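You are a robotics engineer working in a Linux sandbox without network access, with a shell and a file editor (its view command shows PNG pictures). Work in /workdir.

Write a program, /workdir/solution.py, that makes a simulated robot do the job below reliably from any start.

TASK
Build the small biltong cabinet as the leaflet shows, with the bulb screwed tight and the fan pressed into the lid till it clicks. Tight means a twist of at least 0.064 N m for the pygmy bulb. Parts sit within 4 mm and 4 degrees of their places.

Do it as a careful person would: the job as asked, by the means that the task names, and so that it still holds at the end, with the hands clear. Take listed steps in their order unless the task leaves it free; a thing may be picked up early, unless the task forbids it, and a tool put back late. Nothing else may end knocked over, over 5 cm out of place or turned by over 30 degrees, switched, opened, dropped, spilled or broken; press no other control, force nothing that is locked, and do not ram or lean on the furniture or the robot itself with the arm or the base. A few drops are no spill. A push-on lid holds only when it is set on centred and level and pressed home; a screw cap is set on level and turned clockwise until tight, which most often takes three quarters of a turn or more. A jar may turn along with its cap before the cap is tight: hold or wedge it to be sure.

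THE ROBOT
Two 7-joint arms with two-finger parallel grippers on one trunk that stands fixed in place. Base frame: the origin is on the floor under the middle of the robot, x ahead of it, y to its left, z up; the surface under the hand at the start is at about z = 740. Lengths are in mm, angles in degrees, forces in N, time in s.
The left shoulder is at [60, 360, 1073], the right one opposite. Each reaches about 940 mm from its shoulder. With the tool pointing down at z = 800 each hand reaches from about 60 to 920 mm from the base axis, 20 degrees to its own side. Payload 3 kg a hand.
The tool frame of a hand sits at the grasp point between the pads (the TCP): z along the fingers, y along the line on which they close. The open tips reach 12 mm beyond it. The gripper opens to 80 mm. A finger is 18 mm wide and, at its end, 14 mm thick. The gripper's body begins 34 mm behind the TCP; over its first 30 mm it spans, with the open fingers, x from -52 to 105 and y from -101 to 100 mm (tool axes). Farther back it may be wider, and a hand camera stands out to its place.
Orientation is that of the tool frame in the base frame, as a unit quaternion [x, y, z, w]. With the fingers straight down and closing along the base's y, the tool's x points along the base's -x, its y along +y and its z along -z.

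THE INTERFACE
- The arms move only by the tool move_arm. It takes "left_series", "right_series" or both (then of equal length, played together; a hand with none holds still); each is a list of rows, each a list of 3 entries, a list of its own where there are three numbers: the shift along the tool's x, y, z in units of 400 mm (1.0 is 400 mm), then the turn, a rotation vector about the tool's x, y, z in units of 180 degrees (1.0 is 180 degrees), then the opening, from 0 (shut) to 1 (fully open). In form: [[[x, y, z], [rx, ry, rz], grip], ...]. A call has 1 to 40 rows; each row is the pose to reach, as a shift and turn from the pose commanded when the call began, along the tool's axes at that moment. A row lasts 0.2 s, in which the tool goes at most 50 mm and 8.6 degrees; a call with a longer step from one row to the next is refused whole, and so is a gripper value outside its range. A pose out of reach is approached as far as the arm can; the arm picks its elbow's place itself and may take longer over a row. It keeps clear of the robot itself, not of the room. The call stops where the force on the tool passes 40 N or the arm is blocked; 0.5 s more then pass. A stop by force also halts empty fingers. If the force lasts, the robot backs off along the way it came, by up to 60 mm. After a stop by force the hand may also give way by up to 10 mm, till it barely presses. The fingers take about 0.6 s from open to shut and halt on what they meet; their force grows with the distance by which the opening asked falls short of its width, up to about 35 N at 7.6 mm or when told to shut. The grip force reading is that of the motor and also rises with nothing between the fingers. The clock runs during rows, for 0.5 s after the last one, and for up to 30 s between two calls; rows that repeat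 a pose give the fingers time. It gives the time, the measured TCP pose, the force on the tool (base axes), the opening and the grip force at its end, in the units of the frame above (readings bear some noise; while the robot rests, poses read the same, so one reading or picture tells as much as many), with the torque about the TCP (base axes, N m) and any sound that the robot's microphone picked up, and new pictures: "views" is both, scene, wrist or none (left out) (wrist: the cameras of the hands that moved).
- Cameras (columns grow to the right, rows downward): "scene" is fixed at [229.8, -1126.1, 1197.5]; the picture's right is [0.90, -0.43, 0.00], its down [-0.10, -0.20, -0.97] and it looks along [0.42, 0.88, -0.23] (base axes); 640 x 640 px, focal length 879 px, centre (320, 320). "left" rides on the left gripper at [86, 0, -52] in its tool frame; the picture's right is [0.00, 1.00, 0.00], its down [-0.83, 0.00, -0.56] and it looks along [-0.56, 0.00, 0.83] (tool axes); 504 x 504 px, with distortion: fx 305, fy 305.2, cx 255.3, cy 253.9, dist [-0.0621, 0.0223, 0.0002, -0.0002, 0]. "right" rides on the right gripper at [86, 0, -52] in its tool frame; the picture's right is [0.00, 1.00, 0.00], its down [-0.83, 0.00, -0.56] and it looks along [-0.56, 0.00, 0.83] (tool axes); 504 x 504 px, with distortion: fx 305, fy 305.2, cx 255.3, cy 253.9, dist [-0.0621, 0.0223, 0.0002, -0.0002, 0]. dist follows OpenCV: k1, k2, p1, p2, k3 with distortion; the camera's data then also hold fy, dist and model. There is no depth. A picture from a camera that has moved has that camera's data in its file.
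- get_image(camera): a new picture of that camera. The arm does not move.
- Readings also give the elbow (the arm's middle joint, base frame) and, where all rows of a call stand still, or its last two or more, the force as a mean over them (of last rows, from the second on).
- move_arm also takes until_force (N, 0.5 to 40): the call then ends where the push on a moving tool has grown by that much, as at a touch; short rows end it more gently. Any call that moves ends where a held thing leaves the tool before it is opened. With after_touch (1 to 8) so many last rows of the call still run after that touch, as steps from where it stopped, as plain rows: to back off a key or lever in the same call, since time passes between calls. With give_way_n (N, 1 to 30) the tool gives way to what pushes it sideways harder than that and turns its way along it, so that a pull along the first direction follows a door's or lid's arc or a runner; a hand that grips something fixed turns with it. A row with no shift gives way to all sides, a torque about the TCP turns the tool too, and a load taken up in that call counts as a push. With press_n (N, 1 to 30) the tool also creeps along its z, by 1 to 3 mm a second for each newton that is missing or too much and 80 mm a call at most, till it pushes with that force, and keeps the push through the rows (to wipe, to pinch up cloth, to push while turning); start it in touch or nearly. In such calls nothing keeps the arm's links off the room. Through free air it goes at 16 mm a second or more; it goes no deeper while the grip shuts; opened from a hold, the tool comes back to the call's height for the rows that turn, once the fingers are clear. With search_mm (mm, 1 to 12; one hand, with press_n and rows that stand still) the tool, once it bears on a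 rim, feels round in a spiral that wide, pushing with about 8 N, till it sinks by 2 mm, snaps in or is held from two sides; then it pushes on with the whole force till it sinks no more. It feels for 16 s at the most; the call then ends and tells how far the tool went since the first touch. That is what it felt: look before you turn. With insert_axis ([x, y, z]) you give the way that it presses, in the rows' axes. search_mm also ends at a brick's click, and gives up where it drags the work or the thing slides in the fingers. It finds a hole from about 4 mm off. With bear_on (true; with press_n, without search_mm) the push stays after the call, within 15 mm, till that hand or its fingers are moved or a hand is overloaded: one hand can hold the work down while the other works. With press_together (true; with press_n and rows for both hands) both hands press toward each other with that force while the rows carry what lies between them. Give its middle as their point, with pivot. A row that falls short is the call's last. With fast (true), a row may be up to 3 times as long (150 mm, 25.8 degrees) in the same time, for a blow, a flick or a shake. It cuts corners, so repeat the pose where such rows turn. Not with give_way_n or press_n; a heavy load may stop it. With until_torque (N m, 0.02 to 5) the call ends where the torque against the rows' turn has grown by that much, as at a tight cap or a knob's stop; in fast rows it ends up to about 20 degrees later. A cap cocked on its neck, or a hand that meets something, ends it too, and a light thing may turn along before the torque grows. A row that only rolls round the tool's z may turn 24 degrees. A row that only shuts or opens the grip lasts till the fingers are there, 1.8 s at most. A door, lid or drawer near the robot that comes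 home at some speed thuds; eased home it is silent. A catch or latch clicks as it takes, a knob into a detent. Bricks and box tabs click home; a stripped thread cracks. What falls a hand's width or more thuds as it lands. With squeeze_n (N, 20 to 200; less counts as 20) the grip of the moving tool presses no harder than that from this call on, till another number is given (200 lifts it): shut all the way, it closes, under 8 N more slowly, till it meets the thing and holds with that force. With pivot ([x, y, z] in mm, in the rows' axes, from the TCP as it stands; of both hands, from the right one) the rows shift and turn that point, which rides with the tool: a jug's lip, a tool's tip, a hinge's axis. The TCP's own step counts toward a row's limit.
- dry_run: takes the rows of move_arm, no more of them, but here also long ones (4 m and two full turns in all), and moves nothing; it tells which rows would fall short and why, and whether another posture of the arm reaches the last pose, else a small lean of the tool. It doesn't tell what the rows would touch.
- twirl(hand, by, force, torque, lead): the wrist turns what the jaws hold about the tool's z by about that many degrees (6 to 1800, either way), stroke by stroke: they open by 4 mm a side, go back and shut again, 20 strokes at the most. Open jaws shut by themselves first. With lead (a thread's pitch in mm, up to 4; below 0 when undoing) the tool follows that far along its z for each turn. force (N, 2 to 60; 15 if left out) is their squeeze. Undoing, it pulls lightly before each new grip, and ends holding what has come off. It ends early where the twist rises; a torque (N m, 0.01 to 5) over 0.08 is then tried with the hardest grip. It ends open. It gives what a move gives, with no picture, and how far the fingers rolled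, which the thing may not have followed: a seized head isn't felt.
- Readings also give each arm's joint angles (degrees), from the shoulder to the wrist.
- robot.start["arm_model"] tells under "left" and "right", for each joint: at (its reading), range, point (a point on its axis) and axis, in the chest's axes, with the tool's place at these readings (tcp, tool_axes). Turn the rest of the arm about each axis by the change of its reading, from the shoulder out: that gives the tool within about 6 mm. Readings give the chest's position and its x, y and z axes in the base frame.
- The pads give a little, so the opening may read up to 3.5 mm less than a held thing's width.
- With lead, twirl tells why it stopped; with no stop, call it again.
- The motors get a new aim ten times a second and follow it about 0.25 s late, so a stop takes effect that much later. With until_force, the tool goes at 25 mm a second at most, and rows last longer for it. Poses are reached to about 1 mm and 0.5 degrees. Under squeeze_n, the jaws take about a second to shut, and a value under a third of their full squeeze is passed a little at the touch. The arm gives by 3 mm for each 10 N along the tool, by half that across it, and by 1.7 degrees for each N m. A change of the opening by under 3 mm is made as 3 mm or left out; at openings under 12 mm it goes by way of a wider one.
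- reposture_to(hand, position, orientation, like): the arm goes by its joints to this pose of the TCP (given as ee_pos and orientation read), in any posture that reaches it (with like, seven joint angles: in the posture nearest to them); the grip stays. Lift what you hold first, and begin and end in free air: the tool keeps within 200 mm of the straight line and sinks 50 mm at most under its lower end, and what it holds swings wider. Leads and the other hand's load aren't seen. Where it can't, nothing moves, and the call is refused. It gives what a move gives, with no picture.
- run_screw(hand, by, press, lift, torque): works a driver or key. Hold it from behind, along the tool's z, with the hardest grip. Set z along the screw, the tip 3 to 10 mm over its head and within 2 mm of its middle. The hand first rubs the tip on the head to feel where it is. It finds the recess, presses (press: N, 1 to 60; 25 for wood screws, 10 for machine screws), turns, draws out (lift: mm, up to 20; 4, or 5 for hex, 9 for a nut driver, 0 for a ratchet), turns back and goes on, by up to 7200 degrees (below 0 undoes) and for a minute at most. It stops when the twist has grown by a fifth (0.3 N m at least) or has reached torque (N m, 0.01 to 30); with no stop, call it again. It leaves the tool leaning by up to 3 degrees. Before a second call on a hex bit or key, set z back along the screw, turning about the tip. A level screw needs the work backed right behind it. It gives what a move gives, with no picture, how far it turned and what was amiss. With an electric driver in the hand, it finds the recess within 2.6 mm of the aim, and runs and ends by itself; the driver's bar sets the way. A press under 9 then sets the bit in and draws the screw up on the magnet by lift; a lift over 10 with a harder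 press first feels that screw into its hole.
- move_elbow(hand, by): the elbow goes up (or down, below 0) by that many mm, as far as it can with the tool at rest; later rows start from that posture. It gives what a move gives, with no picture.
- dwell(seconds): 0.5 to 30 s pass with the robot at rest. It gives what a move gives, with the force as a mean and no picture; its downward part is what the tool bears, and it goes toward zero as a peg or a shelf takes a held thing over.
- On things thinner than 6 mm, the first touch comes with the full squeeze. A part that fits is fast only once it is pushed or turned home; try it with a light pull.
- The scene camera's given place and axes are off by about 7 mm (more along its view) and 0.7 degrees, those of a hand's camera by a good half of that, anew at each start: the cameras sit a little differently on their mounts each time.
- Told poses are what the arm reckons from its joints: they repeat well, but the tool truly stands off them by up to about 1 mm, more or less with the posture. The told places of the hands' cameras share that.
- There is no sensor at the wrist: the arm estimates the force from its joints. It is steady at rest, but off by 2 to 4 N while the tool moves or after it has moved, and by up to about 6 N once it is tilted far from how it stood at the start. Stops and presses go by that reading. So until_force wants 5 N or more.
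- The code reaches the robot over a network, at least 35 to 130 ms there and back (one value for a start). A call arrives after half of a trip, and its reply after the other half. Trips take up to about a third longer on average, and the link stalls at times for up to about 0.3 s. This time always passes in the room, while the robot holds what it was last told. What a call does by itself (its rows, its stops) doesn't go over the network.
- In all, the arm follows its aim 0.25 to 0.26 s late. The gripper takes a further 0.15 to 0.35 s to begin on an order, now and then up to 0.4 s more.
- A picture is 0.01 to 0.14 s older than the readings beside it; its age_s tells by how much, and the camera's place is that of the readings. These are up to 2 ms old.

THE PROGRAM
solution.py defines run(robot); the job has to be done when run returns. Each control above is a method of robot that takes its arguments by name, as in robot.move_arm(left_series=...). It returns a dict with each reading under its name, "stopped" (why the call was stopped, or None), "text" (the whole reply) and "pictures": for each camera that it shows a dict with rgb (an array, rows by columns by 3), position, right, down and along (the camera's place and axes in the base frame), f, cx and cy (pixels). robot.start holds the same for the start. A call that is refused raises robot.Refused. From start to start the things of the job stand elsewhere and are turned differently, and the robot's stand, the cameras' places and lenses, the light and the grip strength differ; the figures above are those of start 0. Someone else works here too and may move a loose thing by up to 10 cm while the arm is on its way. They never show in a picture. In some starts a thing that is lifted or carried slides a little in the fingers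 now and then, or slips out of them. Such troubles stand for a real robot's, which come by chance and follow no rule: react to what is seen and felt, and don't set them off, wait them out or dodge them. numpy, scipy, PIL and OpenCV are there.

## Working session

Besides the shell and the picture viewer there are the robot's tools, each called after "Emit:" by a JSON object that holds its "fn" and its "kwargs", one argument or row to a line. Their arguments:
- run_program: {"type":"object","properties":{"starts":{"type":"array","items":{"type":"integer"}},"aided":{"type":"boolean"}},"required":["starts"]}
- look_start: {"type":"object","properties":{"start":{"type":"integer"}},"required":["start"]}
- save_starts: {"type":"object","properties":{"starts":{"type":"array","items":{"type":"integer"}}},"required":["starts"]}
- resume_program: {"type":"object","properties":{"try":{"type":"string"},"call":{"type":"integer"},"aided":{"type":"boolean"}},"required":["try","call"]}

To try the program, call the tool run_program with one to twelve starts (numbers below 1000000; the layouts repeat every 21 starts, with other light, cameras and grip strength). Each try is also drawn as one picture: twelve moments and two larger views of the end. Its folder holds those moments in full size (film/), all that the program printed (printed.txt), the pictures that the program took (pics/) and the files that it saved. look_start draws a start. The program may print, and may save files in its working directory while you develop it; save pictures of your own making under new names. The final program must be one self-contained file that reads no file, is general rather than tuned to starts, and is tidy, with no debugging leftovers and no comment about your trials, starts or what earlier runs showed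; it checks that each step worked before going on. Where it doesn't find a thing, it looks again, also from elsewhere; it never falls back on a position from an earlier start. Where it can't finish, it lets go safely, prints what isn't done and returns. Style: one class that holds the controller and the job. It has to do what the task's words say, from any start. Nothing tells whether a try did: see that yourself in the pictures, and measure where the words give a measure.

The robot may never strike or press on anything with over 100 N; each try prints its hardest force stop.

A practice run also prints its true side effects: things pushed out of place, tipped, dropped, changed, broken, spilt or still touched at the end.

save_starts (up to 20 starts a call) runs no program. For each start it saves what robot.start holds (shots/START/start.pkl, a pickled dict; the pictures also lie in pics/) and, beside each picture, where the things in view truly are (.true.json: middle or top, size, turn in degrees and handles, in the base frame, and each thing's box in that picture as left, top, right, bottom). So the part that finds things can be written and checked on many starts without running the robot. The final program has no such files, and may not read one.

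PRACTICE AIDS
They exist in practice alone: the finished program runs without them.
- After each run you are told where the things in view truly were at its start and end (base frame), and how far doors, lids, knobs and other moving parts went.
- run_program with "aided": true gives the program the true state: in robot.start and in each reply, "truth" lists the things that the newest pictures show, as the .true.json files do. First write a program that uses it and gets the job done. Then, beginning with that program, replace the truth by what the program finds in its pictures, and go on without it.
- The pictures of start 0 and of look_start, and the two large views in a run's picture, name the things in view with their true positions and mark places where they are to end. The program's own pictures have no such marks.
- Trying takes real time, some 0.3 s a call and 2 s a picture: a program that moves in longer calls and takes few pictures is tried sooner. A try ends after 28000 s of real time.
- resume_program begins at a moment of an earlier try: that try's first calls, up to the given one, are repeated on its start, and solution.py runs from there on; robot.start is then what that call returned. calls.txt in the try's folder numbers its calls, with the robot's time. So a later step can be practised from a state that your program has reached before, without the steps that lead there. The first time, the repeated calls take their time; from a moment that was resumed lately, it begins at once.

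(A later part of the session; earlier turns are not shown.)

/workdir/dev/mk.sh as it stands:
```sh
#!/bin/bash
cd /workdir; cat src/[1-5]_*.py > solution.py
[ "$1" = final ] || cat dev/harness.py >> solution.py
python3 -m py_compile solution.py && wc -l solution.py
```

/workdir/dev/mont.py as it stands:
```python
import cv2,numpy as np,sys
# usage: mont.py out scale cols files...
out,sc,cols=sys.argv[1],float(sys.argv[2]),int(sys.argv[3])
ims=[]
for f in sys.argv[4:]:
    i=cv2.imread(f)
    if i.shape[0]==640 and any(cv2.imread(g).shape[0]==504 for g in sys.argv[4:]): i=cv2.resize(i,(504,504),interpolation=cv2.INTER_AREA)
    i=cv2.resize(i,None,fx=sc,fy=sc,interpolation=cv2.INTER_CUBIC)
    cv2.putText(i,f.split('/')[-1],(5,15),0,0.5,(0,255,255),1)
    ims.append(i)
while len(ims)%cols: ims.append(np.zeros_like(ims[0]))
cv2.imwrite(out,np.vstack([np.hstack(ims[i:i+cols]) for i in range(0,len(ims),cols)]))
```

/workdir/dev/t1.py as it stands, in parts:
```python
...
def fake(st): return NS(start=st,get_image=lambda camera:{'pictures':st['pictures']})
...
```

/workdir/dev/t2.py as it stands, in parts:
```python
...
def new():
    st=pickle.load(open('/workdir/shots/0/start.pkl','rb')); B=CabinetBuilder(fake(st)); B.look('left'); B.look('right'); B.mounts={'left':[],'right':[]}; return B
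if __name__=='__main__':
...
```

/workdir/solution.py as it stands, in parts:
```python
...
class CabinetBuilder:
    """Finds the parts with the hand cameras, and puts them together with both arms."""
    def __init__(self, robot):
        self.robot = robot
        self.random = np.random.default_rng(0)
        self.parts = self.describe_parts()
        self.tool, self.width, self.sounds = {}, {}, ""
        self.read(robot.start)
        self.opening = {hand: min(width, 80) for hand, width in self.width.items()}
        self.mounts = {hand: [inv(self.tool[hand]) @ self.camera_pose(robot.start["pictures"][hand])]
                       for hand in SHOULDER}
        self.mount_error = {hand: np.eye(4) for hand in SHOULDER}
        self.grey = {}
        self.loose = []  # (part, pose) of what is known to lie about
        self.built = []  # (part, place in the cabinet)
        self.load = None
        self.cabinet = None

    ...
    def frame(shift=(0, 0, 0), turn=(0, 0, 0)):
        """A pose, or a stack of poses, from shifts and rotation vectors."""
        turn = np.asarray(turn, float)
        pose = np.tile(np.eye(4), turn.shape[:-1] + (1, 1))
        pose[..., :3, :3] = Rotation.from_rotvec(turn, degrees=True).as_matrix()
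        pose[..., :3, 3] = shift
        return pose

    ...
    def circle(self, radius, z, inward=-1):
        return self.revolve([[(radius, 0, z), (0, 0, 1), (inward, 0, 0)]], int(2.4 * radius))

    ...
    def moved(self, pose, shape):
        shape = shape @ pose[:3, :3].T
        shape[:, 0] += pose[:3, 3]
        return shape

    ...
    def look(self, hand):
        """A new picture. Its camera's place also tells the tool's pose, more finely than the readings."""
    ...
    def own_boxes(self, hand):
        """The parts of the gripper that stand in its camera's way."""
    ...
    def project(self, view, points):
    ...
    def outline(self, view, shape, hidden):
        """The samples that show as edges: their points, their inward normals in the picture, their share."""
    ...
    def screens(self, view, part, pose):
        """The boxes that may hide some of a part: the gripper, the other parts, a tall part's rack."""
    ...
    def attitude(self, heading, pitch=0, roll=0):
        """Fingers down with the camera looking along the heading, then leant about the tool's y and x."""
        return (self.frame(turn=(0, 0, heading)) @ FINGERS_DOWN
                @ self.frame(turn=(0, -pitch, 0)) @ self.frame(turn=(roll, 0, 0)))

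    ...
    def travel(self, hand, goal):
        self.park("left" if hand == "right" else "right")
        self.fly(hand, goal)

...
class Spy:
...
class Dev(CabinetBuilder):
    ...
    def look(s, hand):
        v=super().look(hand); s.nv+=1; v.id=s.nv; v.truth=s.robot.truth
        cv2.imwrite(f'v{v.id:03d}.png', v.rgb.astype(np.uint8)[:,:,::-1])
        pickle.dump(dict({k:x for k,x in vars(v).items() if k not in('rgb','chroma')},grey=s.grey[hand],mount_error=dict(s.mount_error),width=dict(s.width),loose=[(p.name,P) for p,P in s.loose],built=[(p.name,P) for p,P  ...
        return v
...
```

```bash
cd /workdir/runs/021_start0; cut -c1-170 printed.txt | sed 's/  */ /g; s/\[ /[/g; s/ \]/]/g' | head -175
```

```text
 v1 search base 4s 0.52(818,192) 0.21(790,332) 0.17(641,326) 0.15(783,613)
 v1 search lid 4s 0.22(772,524) 0.16(734,256) 0.15(671,570) 0.14(821,652)
 v1 search post 1s 0.79(735,352) 0.68(799,339) 0.53(743,416) 0.47(755,351) 0.44(785,346) 0.36(790,416) 0.33(813,423)
 v1 search end panel 2s 0.56(688,555) 0.42(748,553) 0.34(724,514) 0.29(724,502) 0.22(701,536)
 v1 search clear panel 2s 0.69(868,553) 0.62(809,554) 0.42(934,497) 0.33(818,545) 0.27(885,552)
 v1 search rod 4s 0.73(909,426) 0.72(909,405) 0.60(794,262) 0.57(912,325) 0.10(750,259) 0.00(828,330)
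 v1 search fan 0s 
 v1 search shield 0s 0.26(779,685) 0.26(877,733) 0.24(825,734) 0.17(973,459)
 v1 search bulb 0s 0.31(749,451) 0.21(856,664) 0.00(856,617) 0.00(856,566)
 v2 search base 4s 0.78(820,193) 0.32(850,26) 0.21(697,168) 0.19(778,517)
 v2 search lid 4s 0.43(827,196) 0.30(655,-63) 0.26(779,524) 0.25(858,7)
 v2 search post 1s 0.66(736,356) 0.61(793,349) 0.49(728,411) 0.36(694,331)
 v2 search end panel 2s 0.23(780,338) 0.22(755,351) 0.20(764,411) 0.16(852,484)
 v2 search rod 4s 0.51(830,379) 0.44(882,478) 0.00(810,486) 0.00(822,402)
 v2 search fan 0s 0.82(741,-1)
 v2 search shield 0s 0.85(863,4) 0.47(795,202) 0.34(946,104) 0.22(734,-21)
 v2 search bulb 0s 0.88(666,16) 0.48(814,193) 0.26(829,20) 0.24(694,-22)
 v3 search lid 4s 0.83(880,-188) 0.41(829,198) 0.18(706,-231) 0.18(841,-2)
 v3 search post 1s 0.22(626,-137) 0.19(629,-88) 0.08(721,-216) 0.03(600,-94)
 v3 search end panel 2s 0.26(609,-125) 0.25(647,-122) 0.20(859,-68) 0.12(678,-113)
 v3 search rod 4s 0.72(657,-152) 0.67(691,-152) 0.61(726,-152) 0.51(675,-151)
 v4 search post 1s 0.37(746,279) 0.19(617,-52) 0.13(607,-106) 0.10(635,168)
 v4 search end panel 2s 0.27(686,-95) 0.22(599,-107) 0.16(657,315) 0.13(730,109)
 v5 search post 1s 0.30(664,-199) 0.19(664,-158) 0.10(660,-110) 0.10(689,-111)
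 v5 search end panel 1s 0.29(645,-85) 0.28(667,-203) 0.25(669,-149) 0.21(659,-86)
 v6 search post 1s 0.29(655,15) 0.27(691,-110) 0.18(685,270) 0.17(716,267)
 v6 search end panel 1s 0.35(765,-198) 0.32(668,-85) 0.31(680,-90) 0.29(702,-119)
 v7 search post 1s 0.78(799,352) 0.74(736,417) 0.67(800,417) 0.65(735,353)
 v7 search end panel 2s 0.38(745,536) 0.37(689,571) 0.33(737,464) 0.15(673,569)
 v8 search end panel 1s 0.62(721,519) 0.60(691,555) 0.37(667,541) 0.29(723,502)
 v9 search end panel 1s 0.32(563,-127) 0.29(581,-130) 0.17(798,-90) 0.16(791,-75)
== [33] t=107 real=121 clear_site 40
== [33] t=107 real=121 place_base ()
 grasp base left [819.6 193.3 796.7 0. 0. -9.9] cost 0 over -19
 v10 fetch base q0.85 at [821.1 194.3 741.] d [1.6 0.7 1.3] [0. 0. 0.] err [-0.9 1.3 1.5] tilt 0 dyaw -0.8
 v11 close_in base q0.67 at [821.4 194.4 741.2] d [0.4 0.1 0.2] [0. 0. -0.2] err [-0.6 1.4 1.7] tilt 0 dyaw -1.0
 v12 see_load base q0.64 at [598. 161. 781.1] d [-0.1 1. 0.] [0.2 0.3 -2.2] err [-2. 0.9 1.6] tilt 0 dyaw -0.4
 sink to -4.0 F7: 1.8 [0.7 0.1] True [-0.6, -1.9, -3.9]
== [51] t=140 real=152 calibrate left
 v13 see_cabinet base q0.86 at [598.8 160.5 740.5] d [0.8 0.5 0.5] [-0. 0. -0.2] err [-1.2 1.5 1.] tilt 0 dyaw -0.2
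 mount left [-1.93, -1.05, 1.7] [-0.24, 0.14, -0.29] cab [599.2 159.2 739.7] 0.19
== [69] t=163 real=174 calibrate right
 v21 see_cabinet base q0.59 at [596.9 158.5 738.4] d [-2.3 -0.7 -1.4] [-0. 0. 0.1] err [-3.1 -0.5 -1.1] tilt 0 dyaw 0.3
 mount right [-0.84, 2.53, -3.68] [-0.18, 0.31, 0.07] cab [600.1 159.5 739.6] 0.32
== [88] t=192 real=201 install bulb
 grasp bulb right [665.7 16.4 786. -0. -0. 70.] cost 4 over -82
 v29 fetch bulb q0.85 at [669.6 14.8 743.9] d [4. -1.7 -0.1] [-0. -0. 0.] err [-0.4 -0.2 0.4] tilt 0
 v30 see_load bulb q0.63 at [600.1 159.2 894.1] d [-0.1 -0. -0.] [-0. 0.6 0.] err [-0.6 0.4 -0.4] tilt 1
 v30 see_cabinet base q0.92 at [600. 159.5 739.5] d [-0.1 0. -0.2] [-0. -0. 0.] err [-0. 0.5 -0.] tilt 0 dyaw 0.4
 lined up in 2 [0.39, -0.28, 20.02] [0.22, 0.01, -0.12]
 sink to 6.0 F7: 8.0 [0.4 -0.1] False [-1.9, -0.4, 4.9]
 sink to 2.5 F8: 8.0 [0.4 -0.1] True [-0.6, 1.1, 1.4]
 twirl 720.0 [600.3, 158.8, 829.1]
 [107] STOP the twist at the wrist rose to the torque asked for [600.2, 158.9, 827.0] 41.0
 twirl 344.0 [600.2, 158.9, 827.0]
 [108] STOP the twist at the wrist rose to the torque asked for [600.3, 159.4, 827.1] 41.0
 twirl 2.0 [600.3, 159.4, 827.1]
 v31 offset_from bulb q0.68 at [600. 158.7 783.4] d [0.4 -0.7 -0.6] [0. 0.1 0.] err [0. -0.4 -0.1] tilt 0
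== [112] t=333 real=333 install shield
 grasp shield right [863.3 4.3 803.1 14.4 -39.5 200.] cost 24 over -11
 v32 fetch shield q0.84 at [867.7 5.1 741.4] d [4.4 0.8 1.2] [0. -0. -0.] err [0.7 0.1 1.9] tilt 0
 v33 close_in shield q0.65 at [867.9 4.9 741.2] d [0.2 -0.2 -0.2] [-0. -0. 0.] err [0.9 -0.1 1.7] tilt 0
 v34 see_load shield q0.90 at [601.2 160.5 875.] d [-0.3 0.2 0.6] [-0. -0.1 -0.] err [0.1 -0.4 1.5] tilt 0
 v34 see_cabinet base q0.93 at [600.6 158.8 740.] d [0.6 -0.7 0.5] [-0. -0. -0.2] err [0.6 -0.2 0.5] tilt 0 dyaw 0.2
 lined up in 2 [0.49, -0.47, 13.46] [-0.09, -0.02, 0.14]
 sink to -0.5 F7: 1.7 [0.6 -0.6] False [0.9, 2.2, 5.1]
 sink to -5.0 F8: 1.7 [0.5 -0.5] True [1.0, 2.0, 0.6]
 v35 offset_from shield q0.89 at [600.7 158.9 776.5] d [0.1 0.1 2.] [-0. 0.1 -0.] err [-0.3 0.9 2.] tilt 0
== [133] t=372 real=368 clear_site 150
 grasp fan right [741.3 -1.1 768.8 0. -0. 30.] cost 0 over -23
 v36 fetch fan q0.79 at [746.2 -1.9 738.6] d [4.9 -0.8 -1.2] [0. -0. 0.] err [0.2 0.1 -1.4] tilt 0
 v37 close_in fan q0.70 at [747.7 -1.3 737.4] d [1.5 0.5 -1.2] [-0. 0. 0.] err [1.7 0.7 -2.6] tilt 0
 v38 see_load fan q0.74 at [561. -149.9 780.9] d [1. 0.2 0.7] [0. 0.1 0.] err [1. 0.1 -1.1] tilt 0
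 sink to -4.0 F7: -0.4 [0.1 -0.] True [0.3, 1.5, 0.9]
== [153] t=407 real=396 install post
 grasp post left [735.4 352.2 918.1 -0. 0. 0.1] cost 18 over -122
 v39 fetch post q0.77 at [737.3 352.3 745.1] d [0.1 -1.9 -0.4] [-0. 0. -0.3] err [-0.7 -0.7 -0.4] tilt 0 dyaw -0.2
 v40 see_load post q0.85 at [658.5 74. 804.5] d [-0.4 0.1 0.5] [-0.1 0.3 0.1] err [-0.8 -0.1 -1.] tilt 0 dyaw 0.3
 v40 see_cabinet base q0.92 at [599.6 158.5 739.4] d [-1. -0.2 -0.5] [-0. 0. -0.2] err [-0.4 -0.5 -0.1] tilt 0 dyaw -0.0
 lined up in 3 [0.1, 0.16, 32.46] [-0.05, 0.18, -0.27]
 sink to 18.5 F7: 18.5 [0.1 -0.2] False [-3.0, -2.8, 2.4]
 sink to -5.0 F8: -0.0 [0.7 0.1] True [-0.8, -2.1, 1.4]
 v41 offset_from post q0.87 at [660.1 73.8 749.2] d [0.3 -0.5 -0.3] [-0.2 -0.1 -0.5] err [-0.3 -0.2 -0.3] tilt 0 dyaw -0.5
== [175] t=446 real=441 clear_site 150
== [175] t=446 real=441 install post
 grasp post left [743. 416.2 918.7 -0. 0. -0.6] cost 17 over -112
 v42 fetch post q0.72 at [737.6 416.4 745.2] d [-5.4 0.1 -1.] [-0. -0. 0.5] err [-0.4 -0.6 -0.3] tilt 0 dyaw -0.1
 [184] STOP stopped in row 5 (left hand): the held thing left the tool; the commanded pose is now the measured one [737.7, 416.6, 958.1] 0.0
Setback: the post slipped out of the fingers.
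 grasp post left [798.9 339. 918.3 -0. -0. 87.9] cost 10 over -59
 v43 fetch post q0.86 at [801.6 352.3 745.7] d [2.2 13.4 -0.] [0. 0. 1.9] err [-0.4 -0.7 0.2] tilt 0 dyaw -0.3
 v44 see_load post q0.64 at [659.8 244.3 802.1] d [-0.6 0.1 -1.8] [-0.1 -0.3 0.] err [-0.6 0. -2.4] tilt 0 dyaw 0.2
 v44 see_cabinet base q0.88 at [599.3 158.4 739.3] d [-0.3 -0.1 -0.1] [0. -0. 0.1] err [-0.7 -0.6 -0.2] tilt 0 dyaw 0.1
 lined up in 3 [0.35, 0.2, 32.59] [0.09, -0.12, -0.28]
 sink to 18.5 F7: 18.5 [0.6 0.] False [-1.6, -2.0, 2.5]
 sink to -5.0 F8: -1.6 [-0. 0.7] False [-1.7, -0.2, 7.8]
 v45 offset_from post q0.80 at [659.3 243.2 749.1] d [0.3 0. -0.2] [0.1 0. -0.] err [-0.9 0.1 -1.4] tilt 0 dyaw 0.1
== [208] t=505 real=499 clear_site 150
== [208] t=505 real=499 install post
 grasp post left [800.4 416.8 917.9 0. 0. -0.4] cost 0 over -55
 v46 fetch post q0.66 at [801.8 416.1 745.] d [1.5 -0.7 -0.4] [0. -0. 0.2] err [-0.2 -0.9 -0.5] tilt 0 dyaw -0.2
 v47 see_load post q0.82 at [540.7 72.9 804.4] d [0. 0.1 0.7] [-0.1 -0. 0.] err [-0.7 0.2 -1.1] tilt 0 dyaw -0.2
 v47 see_cabinet base q0.73 at [599.8 158.7 739.5] d [0.5 0.3 0.2] [0. -0. -0.] err [-0.2 -0.3 -0.] tilt 0 dyaw 0.0
 lined up in 3 [-0.39, -0.25, 33.05] [-0.14, -0.14, -0.24]
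 sink to 18.5 F7: 18.6 [0. -0.2] False [-0.6, -1.1, 1.5]
 sink to -5.0 F8: -0.3 [0.3 -0.6] True [-0.3, -3.0, 1.5]
 v48 offset_from post q0.85 at [540.2 73.5 748.9] d [0.3 -0.2 -0.5] [0. -0.2 -0.3] err [-0.1 0.5 -1.6] tilt 0 dyaw -0.3
== [230] t=544 real=544 clear_site 150
== [230] t=544 real=544 install post
 v49 search post 1s 0.64(736,416) 0.28(787,415) 0.20(697,422) 0.13(698,492)
 grasp post left [736.3 415.7 918.1 0. 0. -1.1] cost 1 over -119
 v50 fetch post q0.73 at [737.3 415.7 744.6] d [1. 0. -0.9] [-0. -0. 0.5] err [-0.7 -0.3 -0.9] tilt 0 dyaw -0.7
 v51 see_load post q0.44 at [535.6 241.9 796.5] d [1.7 0.1 -8.3] [-0.1 2. -0.2] err [-1.8 0.2 10.] tilt 1 dyaw 0.1
 v51 see_cabinet base q0.74 at [599.1 158.2 738.9] d [-0.7 -0.5 -0.5] [0. -0. -0.] err [-0.9 -0.8 -0.6] tilt 0 dyaw -0.0
 lined up in 3 [0.36, -0.14, 35.4] [0.16, 0.1, 0.08]
 sink to 18.5 F7: 35.4 [1.1 -0.] True [-0.9, -3.3, 2.3]
 v52 see_load post q0.54 at [539.6 242.8 796.9] d [-1. 0.1 -6.9] [-0.1 -0.5 0.3] err [-1.1 -0.2 2.4] tilt 1 dyaw 0.4
 v52 see_cabinet base q0.75 at [599.3 158.3 739.] d [0.2 0. 0.] [0. -0. -0.1] err [-0.7 -0.7 -0.5] tilt 0 dyaw -0.1
 lined up in 4 [0.11, -0.22, 32.51] [0.3, 0.06, -0.15]
 sink to 18.5 F7: 18.7 [0.8 -0.4] False [-0.2, -3.1, 2.1]
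 sink to -5.0 F8: 3.7 [1.6 -0.7] True [-1.1, -2.7, 1.8]
 sink to -5.0 F12: 3.7 [1.6 -0.5] True [-0.7, -2.7, 0.8]
 sink to -5.0 F18: 3.6 [2. -0.5] True [-0.8, -2.7, 3.3]
 v53 offset_from post q0.81 at [539.4 243.3 748.8] d [0. -0.1 -0.2] [0. -0.2 0.] err [-0.9 0.2 -0.7] tilt 0 dyaw -0.0
== [263] t=597 real=591 install end panel
 grasp end panel left [688.2 539.5 894. 0. 0. 89.7] cost 7 over -146
 v54 fetch end panel q0.59 at [689.5 554.3 747.9] d [-0.7 -1.3 -0.6] [0. 0. 0.1] err [-0.5 -0.7 -0.1] tilt 0 dyaw -0.2
 v55 see_load end panel q0.59 at [600.4 43.9 957.8] d [-1. -0. 1.7] [-0. -1. 0.] err [-1.8 0.5 0.8] tilt 0 dyaw 0.1
 v55 see_cabinet frame q0.53 at [599.6 158.6 739.4] d [0.3 0.4 0.5] [0. -0. 0.1] 
 v55 between_supports post top q0.49 at [659.5 73.8 749.4] d [-0.2 0.2 -0.] [-0. 0. -0.] err [-0.5 -0.2 -0.1] tilt 0 dyaw 0.0
 v55 between_supports post top q0.68 at [539.7 73.6 749.4] d [0. -0.1 -0.] [0. 0. -0.] err [-0.3 0.6 -0.1] tilt 0 dyaw 0.0
 lined up in 2 [0.12, -0.23, 178.62] [-0.24, -0.06, 0.12]
 sink to 164.0 F7: 163.6 [0.3 -0.9] False [-0.6, -2.8, 2.9]
 v56 see_load end panel q0.57 at [599.6 73.2 938.1] d [0. 0. -0.] [-0. 0. -0.] err [-1.4 0.5 1.1] tilt 1 dyaw 0.3
 sink to -5.0 F8: 2.1 [-0.7 -1.] True [0.3, -2.1, 2.9]
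 v57 offset_from end panel q0.38 at [598.7 73.7 778.] d [-0.9 -0. 3.6] [0. -0.3 0.1] err [-0.8 -0.4 3.] tilt 0 dyaw 0.2
 v58 offset_from end panel q0.49 at [599.2 73.7 775.7] d [-0.4 0. 1.2] [-0. -0.2 0.1] err [-0. -0.3 0.7] tilt 0 dyaw 0.2
== [290] t=654 real=638 install end panel
 v59 search end panel 2s 0.47(748,553) 0.26(736,545) 0.09(797,522) 0.04(770,624)
 grasp end panel left [748.5 537.1 894. 0. 0. 90.2] cost 23 over -88
 v60 fetch end panel q0.49 at [749.4 554.1 748.] d [1.5 -1. -0.6] [0. 0. -0.4] err [-0.6 -0.9 -0.] tilt 0 dyaw -0.2
 v61 see_load end panel q0.65 at [601.6 275.8 956.2] d [-0.7 0.1 0.3] [-0. -0.7 -0.] err [-0.5 0.3 0.1] tilt 0 dyaw -0.2
 v61 see_cabinet frame q0.65 at [599.2 158.5 738.5] d [-0.4 -0.2 -0.9] [0. -0. -0.] 
 v61 between_supports post top q0.69 at [659.4 243.4 748.5] d [0.2 -0.1 0.] [0. 0. 0.] err [-0.6 0.4 -1.] tilt 0 dyaw 0.0
 v61 between_supports post top q0.69 at [539.1 243.5 748.5] d [-0.1 -0. -0.] [0. -0. -0.] err [-0.9 0.5 -1.] tilt 0 dyaw 0.0
 lined up in 3 [-0.48, 0.03, 178.78] [-0.26, 0.09, -0.11]
 sink to 164.0 F7: 162.8 [-0.2 0.] False [-1.4, -2.4, 1.3]
 v62 see_load end panel q0.55 at [599.5 243.2 936.5] d [0.1 -0. -0.] [-0. -0. -0.] err [-0.4 -0.3 0.5] tilt 1 dyaw -0.2
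 sink to -5.0 F8: 2.7 [0. -0.2] True [-0.6, -2.3, 2.0]
 sink to -5.0 F12: 2.5 [1.2 -0.2] True [-0.3, -2.3, 0.6]
 v63 offset_from end panel q0.36 at [599.5 243.5 774.4] d [0.2 0.1 0.9] [-0. -0.1 -0.3] err [-1.7 -0.5 -0.6] tilt 0 dyaw -0.3
== [317] t=708 real=691 install clear panel
 grasp clear panel left [808.4 509.3 893.3 -0. -0. 89.5] cost 26 over -36
 v64 fetch clear panel q0.54 at [809.8 554.1 748.3] d [-0.2 -1. 0.5] [0. -0. 0.4] err [-0.2 -0.9 0.3] tilt 0 dyaw -0.1
 v65 see_load clear panel q0.60 at [509.1 157.5 957.] d [-1. 0.1 0.2] [-0.1 -0.6 -0.] err [-0.9 -0.2 0.9] tilt 0 dyaw -0.1
 v65 see_cabinet frame q0.58 at [598.8 158.3 738.7] d [-0.4 -0.2 0.2] [0. 0. 0.] 
 v65 between_supports post top q0.43 at [538.9 72.6 748.7] d [-0. -0.7 0.] [0. -0. 0.] err [-1.1 -0.4 -0.8] tilt 0 dyaw 0.0
 v65 between_supports post top q0.53 at [538.8 243.3 748.7] d [0. 0.1 -0.] [0. 0. 0.] err [-1.2 0.3 -0.8] tilt 0 dyaw 0.0
 lined up in 4 [-0.08, -0.4, 177.99] [0.19, -0.06, -0.07]
 sink to 164.0 F7: 164.3 [-0.5 -0.6] False [-0.1, -1.3, 2.2]
 v66 see_load clear panel q0.58 at [538. 158.4 937.5] d [0.2 -0. -0.2] [-0. 0.1 -0.] err [-1.1 0.4 0.5] tilt 1 dyaw -0.1
 sink to -5.0 F8: 1.6 [0.4 -0.3] True [-2.1, -0.7, 2.4]
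 v67 offset_from clear panel q0.73 at [538.8 158. 774.2] d [-0. -0. 0.6] [0. -0.1 -0.] err [-1.3 0. -0.8] tilt 0 dyaw -0.0
== [341] t=758 real=740 install clear panel
 grasp clear panel left [867.4 508. 893.8 -0.1 -7. 89.5] cost 36 over -3
 v68 fetch clear panel q0.53 at [869.6 553.8 747.9] d [0.8 -1.8 -0.4] [0. -0. 0.3] err [-0.4 -1.2 -0.1] tilt 0 dyaw -0.2
 v69 see_load clear panel q0.54 at [688.3 155.1 957.1] d [-0.4 0.1 0.7] [-0. -1.2 -0.] err [-0.4 -0.9 1.] tilt 0 dyaw -0.3
 v69 see_cabinet frame q0.45 at [598.6 158.3 739.3] d [-0.2 0. 0.6] [0. 0. -0.] 
 v69 between_supports post top q0.50 at [658.8 73.6 749.3] d [0.2 0.2 -0.] [-0. 0. 0.] err [-1.2 -0.4 -0.2] tilt 0 dyaw 0.0
 v69 between_supports post top q0.53 at [658.6 243.1 749.3] d [0. -0.2 -0.] [0. 0. -0.] err [-1.4 0.1 -0.2] tilt 0 dyaw 0.0
 lined up in 2 [0.24, 0.32, 178.86] [0.14, 0.14, 0.04]
 sink to 164.0 F7: 164.1 [-0.3 0.2] False [-1.1, -1.1, -0.8]
 v70 see_load clear panel q0.57 at [658.9 158.3 938.3] d [-0. -0. 0.] [-0. 0. -0.] err [-0.2 -0.9 1.3] tilt 1 dyaw 0.2
 sink to -5.0 F8: 1.5 [1.5 1.2] True [-1.8, -3.2, 0.7]
 v71 offset_from clear panel q0.70 at [659. 158.3 774.3] d [0.1 0.3 0.] [-0.2 0.1 0.1] err [-1.7 0.1 -0.7] tilt 0 dyaw 0.2
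```

```bash
cd /workdir/runs/021_start0; python3 ../../dev/mont.py /tmp/m.png 0.9 3 v001.png v003.png v008.png v051.png v057.png v091.png; tail -12 calls.txt | cut -c1-200; grep -n "^18[2-5]" calls.txt | cut -c1-200
```

```text
461 1016.2 s get_image
462 1017.7 s move_arm
463 1022.3 s move_arm
464 1024.1 s move_arm
465 1024.2 s get_image
466 1026.2 s move_arm
467 1027.8 s move_arm
468 1029.8 s move_arm
469 1033.2 s move_arm
470 1033.3 s get_image
471 1036.9 s move_arm
472 1039.0 s move_arm
182:182 458.9 s move_arm
183:183 460.7 s move_arm
184:184 462.3 s move_arm
185:185 463.9 s move_arm
```

View /tmp/m.png

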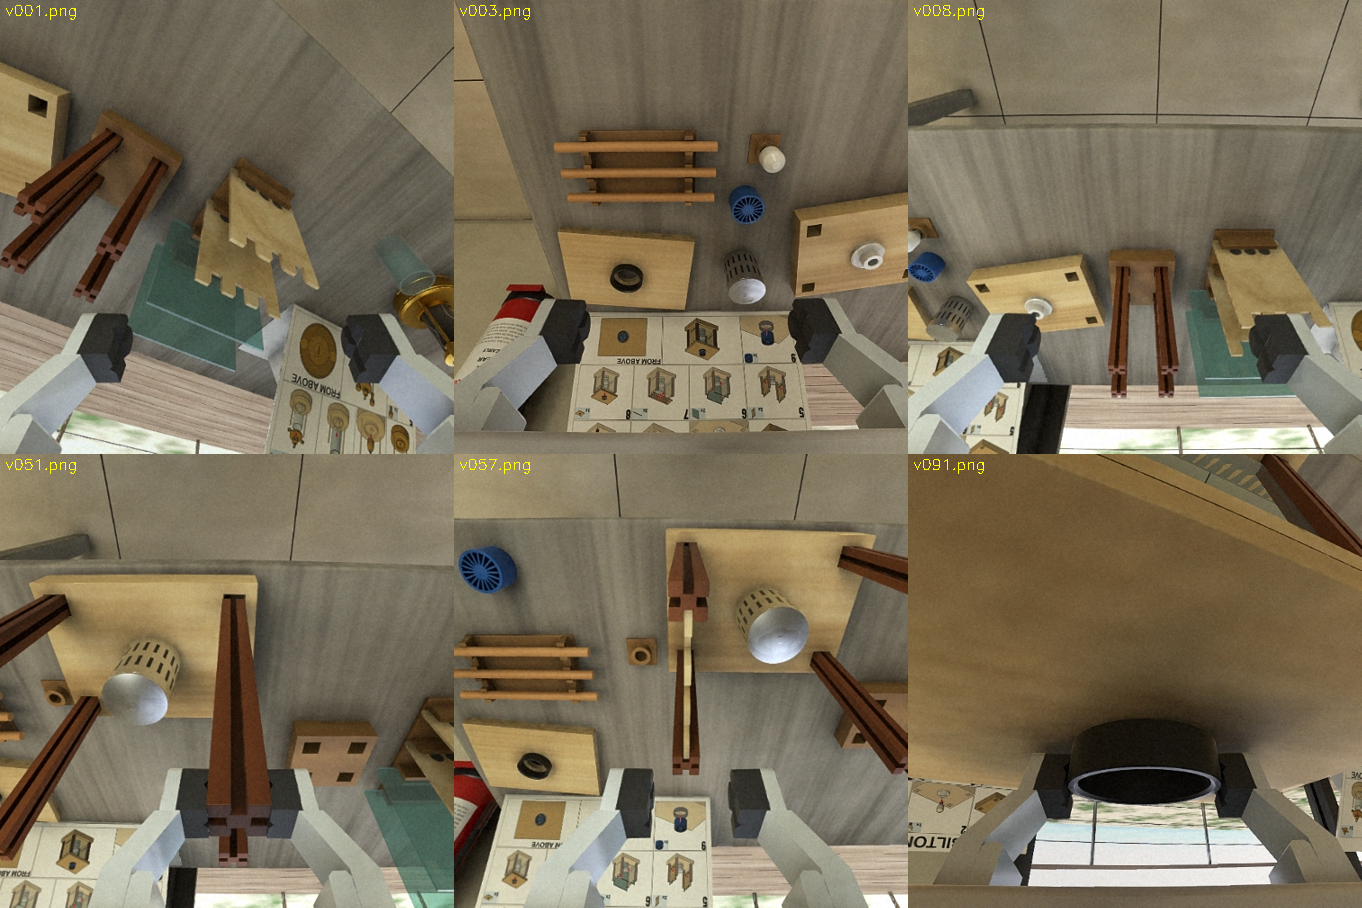

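```bash
cd /workdir; dev/mk.sh; cat >> solution.py <<'E'
def run(robot):
    B=Dev(Spy(robot))
    for h,p,hd,pit in [('left',(720,420,1060),70,0),('left',(680,385,1060),0,-10),('left',(700,470,1060),45,-15),('left',(640,555,1050),0,0),('left',(700,555,1060),0,-15),('left',(700,600,1050),-30,-10),('left',(700,470,1060),0,-15),('left',(660,230,1040),0,0),('left',(680,190,1040),-20,0),
        ('right',(640,-90,1040),0,0),('right',(650,-150,1025),0,-10),('right',(660,-30,1025),20,0),('right',(720,-150,1025),0,0)]:
        B.travel(h,B.frame(p)@B.attitude(hd,pit)); B.look(h)
E
cat > dev/replay.py <<'E'
from t1 import *
def base():
    st=pickle.load(open('/workdir/shots/0/start.pkl','rb')); return CabinetBuilder(fake(st))
def load(B,run,i,state=True):
    d=pickle.load(open(f'/workdir/runs/{run}/v{i:03d}.pkl','rb')); v=NS(**d)
    v.rgb=cv2.imread(f'/workdir/runs/{run}/v{i:03d}.png')[:,:,::-1].astype(np.float32)
    logs=np.log(cv2.GaussianBlur(v.rgb,(0,0),1.0)+4); v.chroma=logs[...,:2]-logs[...,1:]-v.grey
    B.mount_error=d['mount_error']; B.width=d['width']; B.tool[v.hand]=v.tool; v.gripper=B.own_boxes(v.hand)
    if state:
        B.loose=[(B.parts[n],P) for n,P in d['loose']]; B.built=[(B.parts[n],P) for n,P in d['built']]; B.cabinet=d['cabinet']
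        B.load=d['load'] and NS(**dict(d['load'],part=B.parts[d['load']['part']]))
    return v
def fits(run):
    f=open(f'/workdir/runs/{run}/fits.pkl','rb'); out=[]
    while True:
        try: out.append(pickle.load(f))
        except EOFError: return out
def draw(B,v,items,size=504,crop=False,txt=''):
    im=v.rgb.astype(np.uint8).copy(); U=[]
    for part,pose in items:
        P,a,_=B.outline(v,B.moved(pose,part.shape),B.screens(v,part,pose)); U.append(B.project(v,P))
    A=np.concatenate(U) if U else np.zeros((0,2)); c=np.array([252,252.]); r=252
    if crop and len(A): c=(A.min(0)+A.max(0))/2; r=min(252,np.ptp(A,axis=0).max()/2+20)
    k=size/(2*r); im=cv2.warpAffine(im,np.array([[k,0,size/2-k*c[0]],[0,k,size/2-k*c[1]]]),(size,size),flags=cv2.INTER_CUBIC)
    for n,u in enumerate(U):
        for p in (u-c)*k+size/2: cv2.circle(im,(int(p[0]*16),int(p[1]*16)),12,[(0,255,0),(255,0,255),(0,255,255)][n%3],-1,cv2.LINE_AA,4)
    cv2.putText(im,txt,(4,14),0,0.45,(255,255,0),1); return im
def grid(ims,cols,out='/tmp/m.png'):
    ims=list(ims)
    while len(ims)%cols: ims.append(np.zeros_like(ims[0]))
    cv2.imwrite(out,np.vstack([np.hstack(ims[i:i+cols]) for i in range(0,len(ims),cols)])[:,:,::-1])
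E
```

```text
1099 solution.py
```

Emit:
{"fn": "run_program", "kwargs": {
  "starts": [1,7,9,12],
  "aided": true
}}

```text
start 1: the program ran to its end; ended at 49 s after 37 calls; force stops 0; side effects: none; picture: runs/022_start1/film.png
truly, at the start (base frame, mm): cabinet base middle [742.0, 207.0, 768.0], turned -97.0 degrees; grooved post middle [738.0, 417.0, 843.0], turned -90.0 degrees; grooved post middle [738.0, 353.0, 843.0], turned -90.0 degrees; grooved post middle [802.0, 417.0, 843.0], turned -90.0 degrees; grooved post middle [802.0, 353.0, 843.0], turned -90.0 degrees; clear wide panel middle [810.0, 555.0, 832.0], turned -90.0 degrees; notched end panel middle [690.0, 555.0, 832.0], turned -90.0 degrees; clear wide panel middle [870.0, 555.0, 832.0], turned -90.0 degrees; notched end panel middle [750.0, 555.0, 832.0], turned -90.0 degrees; hanging rod middle [660.0, -150.0, 764.0], turned -90.0 degrees; hanging rod middle [694.0, -150.0, 764.0], turned -90.0 degrees; hanging rod middle [730.0, -150.0, 764.0], turned -90.0 degrees; slotted drip shield middle [891.0, 120.0, 778.0], turned -118.0 degrees; cabinet lid middle [848.0, -145.0, 756.0], turned -94.0 degrees; pygmy bulb middle [670.0, 15.0, 771.0], turned -90.0 degrees; blue fan middle [746.0, 22.0, 756.0], turned -65.0 degrees
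truly, at the end (base frame, mm): cabinet base middle [742.0, 207.0, 768.0], turned -97.0 degrees; grooved post middle [738.0, 417.0, 843.0], turned -90.0 degrees; grooved post middle [738.0, 353.0, 843.0], turned -90.0 degrees; grooved post middle [802.0, 417.0, 843.0], turned -90.0 degrees; grooved post middle [802.0, 353.0, 843.0], turned -90.0 degrees; clear wide panel middle [810.0, 555.0, 832.0], turned -90.0 degrees; notched end panel middle [690.0, 555.0, 832.0], turned -90.0 degrees; clear wide panel middle [870.0, 555.0, 832.0], turned -90.0 degrees; notched end panel middle [750.0, 555.0, 832.0], turned -90.0 degrees; hanging rod middle [660.0, -150.0, 764.0], turned -90.0 degrees; hanging rod middle [694.0, -150.0, 764.0], turned -90.0 degrees; hanging rod middle [730.0, -150.0, 764.0], turned -90.0 degrees; slotted drip shield middle [891.0, 120.0, 778.0], turned -118.0 degrees; cabinet lid middle [848.0, -145.0, 756.0], turned -94.0 degrees; pygmy bulb middle [670.0, 15.0, 771.0], turned -90.0 degrees; blue fan middle [746.0, 22.0, 756.0], turned -65.0 degrees

start 7: the program ran to its end; ended at 51 s after 38 calls; force stops 0; side effects: none; picture: runs/022_start7/film.png
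truly, at the start (base frame, mm): cabinet base middle [812.0, 190.0, 768.0], turned -77.0 degrees; grooved post middle [738.0, 417.0, 843.0], turned -90.0 degrees; grooved post middle [738.0, 353.0, 843.0], turned -90.0 degrees; grooved post middle [802.0, 417.0, 843.0], turned -90.0 degrees; grooved post middle [802.0, 353.0, 843.0], turned -90.0 degrees; clear wide panel middle [810.0, 555.0, 832.0], turned -90.0 degrees; notched end panel middle [690.0, 555.0, 832.0], turned -90.0 degrees; clear wide panel middle [870.0, 555.0, 832.0], turned -90.0 degrees; notched end panel middle [750.0, 555.0, 832.0], turned -90.0 degrees; hanging rod middle [660.0, -150.0, 764.0], turned -90.0 degrees; hanging rod middle [694.0, -150.0, 764.0], turned -90.0 degrees; hanging rod middle [730.0, -150.0, 764.0], turned -90.0 degrees; slotted drip shield middle [860.0, -17.0, 778.0], turned -98.0 degrees; cabinet lid middle [876.0, -179.0, 756.0], turned -90.0 degrees; pygmy bulb middle [670.0, 15.0, 771.0], turned -90.0 degrees; blue fan middle [645.0, 109.0, 756.0], turned -68.0 degrees
truly, at the end (base frame, mm): cabinet base middle [812.0, 190.0, 768.0], turned -77.0 degrees; grooved post middle [738.0, 417.0, 843.0], turned -90.0 degrees; grooved post middle [738.0, 353.0, 843.0], turned -90.0 degrees; grooved post middle [802.0, 417.0, 843.0], turned -90.0 degrees; grooved post middle [802.0, 353.0, 843.0], turned -90.0 degrees; clear wide panel middle [810.0, 555.0, 832.0], turned -90.0 degrees; notched end panel middle [690.0, 555.0, 832.0], turned -90.0 degrees; clear wide panel middle [870.0, 555.0, 832.0], turned -90.0 degrees; notched end panel middle [750.0, 555.0, 832.0], turned -90.0 degrees; hanging rod middle [660.0, -150.0, 764.0], turned -90.0 degrees; hanging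 rod middle [694.0, -150.0, 764.0], turned -90.0 degrees; hanging rod middle [730.0, -150.0, 764.0], turned -90.0 degrees; slotted drip shield middle [860.0, -17.0, 778.0], turned -98.0 degrees; cabinet lid middle [876.0, -179.0, 756.0], turned -90.0 degrees; pygmy bulb middle [670.0, 15.0, 771.0], turned -90.0 degrees; blue fan middle [645.0, 109.0, 756.0], turned -68.0 degrees

start 9: the program ran to its end; ended at 49 s after 38 calls; force stops 0; side effects: none; picture: runs/022_start9/film.png
truly, at the start (base frame, mm): cabinet base middle [734.0, 173.0, 768.0], turned -93.0 degrees; grooved post middle [738.0, 417.0, 843.0], turned -90.0 degrees; grooved post middle [738.0, 353.0, 843.0], turned -90.0 degrees; grooved post middle [802.0, 417.0, 843.0], turned -90.0 degrees; grooved post middle [802.0, 353.0, 843.0], turned -90.0 degrees; clear wide panel middle [810.0, 555.0, 832.0], turned -90.0 degrees; notched end panel middle [690.0, 555.0, 832.0], turned -90.0 degrees; clear wide panel middle [870.0, 555.0, 832.0], turned -90.0 degrees; notched end panel middle [750.0, 555.0, 832.0], turned -90.0 degrees; hanging rod middle [660.0, -150.0, 764.0], turned -90.0 degrees; hanging rod middle [694.0, -150.0, 764.0], turned -90.0 degrees; hanging rod middle [730.0, -150.0, 764.0], turned -90.0 degrees; slotted drip shield middle [885.0, -17.0, 778.0], turned -73.0 degrees; cabinet lid middle [867.0, -204.0, 756.0], turned -89.0 degrees; pygmy bulb middle [670.0, 15.0, 771.0], turned -90.0 degrees; blue fan middle [790.0, 21.0, 756.0], turned -83.0 degrees
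truly, at the end (base frame, mm): cabinet base middle [734.0, 173.0, 768.0], turned -93.0 degrees; grooved post middle [738.0, 417.0, 843.0], turned -90.0 degrees; grooved post middle [738.0, 353.0, 843.0], turned -90.0 degrees; grooved post middle [802.0, 417.0, 843.0], turned -90.0 degrees; grooved post middle [802.0, 353.0, 843.0], turned -90.0 degrees; clear wide panel middle [810.0, 555.0, 832.0], turned -90.0 degrees; notched end panel middle [690.0, 555.0, 832.0], turned -90.0 degrees; clear wide panel middle [870.0, 555.0, 832.0], turned -90.0 degrees; notched end panel middle [750.0, 555.0, 832.0], turned -90.0 degrees; hanging rod middle [660.0, -150.0, 764.0], turned -90.0 degrees; hanging rod middle [694.0, -150.0, 764.0], turned -90.0 degrees; hanging rod middle [730.0, -150.0, 764.0], turned -90.0 degrees; slotted drip shield middle [885.0, -17.0, 778.0], turned -73.0 degrees; cabinet lid middle [867.0, -204.0, 756.0], turned -89.0 degrees; pygmy bulb middle [670.0, 15.0, 771.0], turned -90.0 degrees; blue fan middle [790.0, 21.0, 756.0], turned -83.0 degrees

start 12: the program ran to its end; ended at 50 s after 38 calls; force stops 0; side effects: none; picture: runs/022_start12/film.png
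truly, at the start (base frame, mm): cabinet base middle [745.0, 184.0, 768.0], turned -89.0 degrees; grooved post middle [738.0, 417.0, 843.0], turned -90.0 degrees; grooved post middle [738.0, 353.0, 843.0], turned -90.0 degrees; grooved post middle [802.0, 417.0, 843.0], turned -90.0 degrees; grooved post middle [802.0, 353.0, 843.0], turned -90.0 degrees; clear wide panel middle [810.0, 555.0, 832.0], turned -90.0 degrees; notched end panel middle [690.0, 555.0, 832.0], turned -90.0 degrees; clear wide panel middle [870.0, 555.0, 832.0], turned -90.0 degrees; notched end panel middle [750.0, 555.0, 832.0], turned -90.0 degrees; hanging rod middle [660.0, -150.0, 764.0], turned -90.0 degrees; hanging rod middle [694.0, -150.0, 764.0], turned -90.0 degrees; hanging rod middle [730.0, -150.0, 764.0], turned -90.0 degrees; slotted drip shield middle [908.0, 104.0, 778.0], turned -97.0 degrees; cabinet lid middle [859.0, -187.0, 756.0], turned -85.0 degrees; pygmy bulb middle [670.0, 15.0, 771.0], turned -90.0 degrees; blue fan middle [745.0, -5.0, 756.0], turned -94.0 degrees
truly, at the end (base frame, mm): cabinet base middle [745.0, 184.0, 768.0], turned -89.0 degrees; grooved post middle [738.0, 417.0, 843.0], turned -90.0 degrees; grooved post middle [738.0, 353.0, 843.0], turned -90.0 degrees; grooved post middle [802.0, 417.0, 843.0], turned -90.0 degrees; grooved post middle [802.0, 353.0, 843.0], turned -90.0 degrees; clear wide panel middle [810.0, 555.0, 832.0], turned -90.0 degrees; notched end panel middle [690.0, 555.0, 832.0], turned -90.0 degrees; clear wide panel middle [870.0, 555.0, 832.0], turned -90.0 degrees; notched end panel middle [750.0, 555.0, 832.0], turned -90.0 degrees; hanging rod middle [660.0, -150.0, 764.0], turned -90.0 degrees; hanging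 rod middle [694.0, -150.0, 764.0], turned -90.0 degrees; hanging rod middle [730.0, -150.0, 764.0], turned -90.0 degrees; slotted drip shield middle [908.0, 104.0, 778.0], turned -97.0 degrees; cabinet lid middle [859.0, -187.0, 756.0], turned -85.0 degrees; pygmy bulb middle [670.0, 15.0, 771.0], turned -90.0 degrees; blue fan middle [745.0, -5.0, 756.0], turned -94.0 degrees
```

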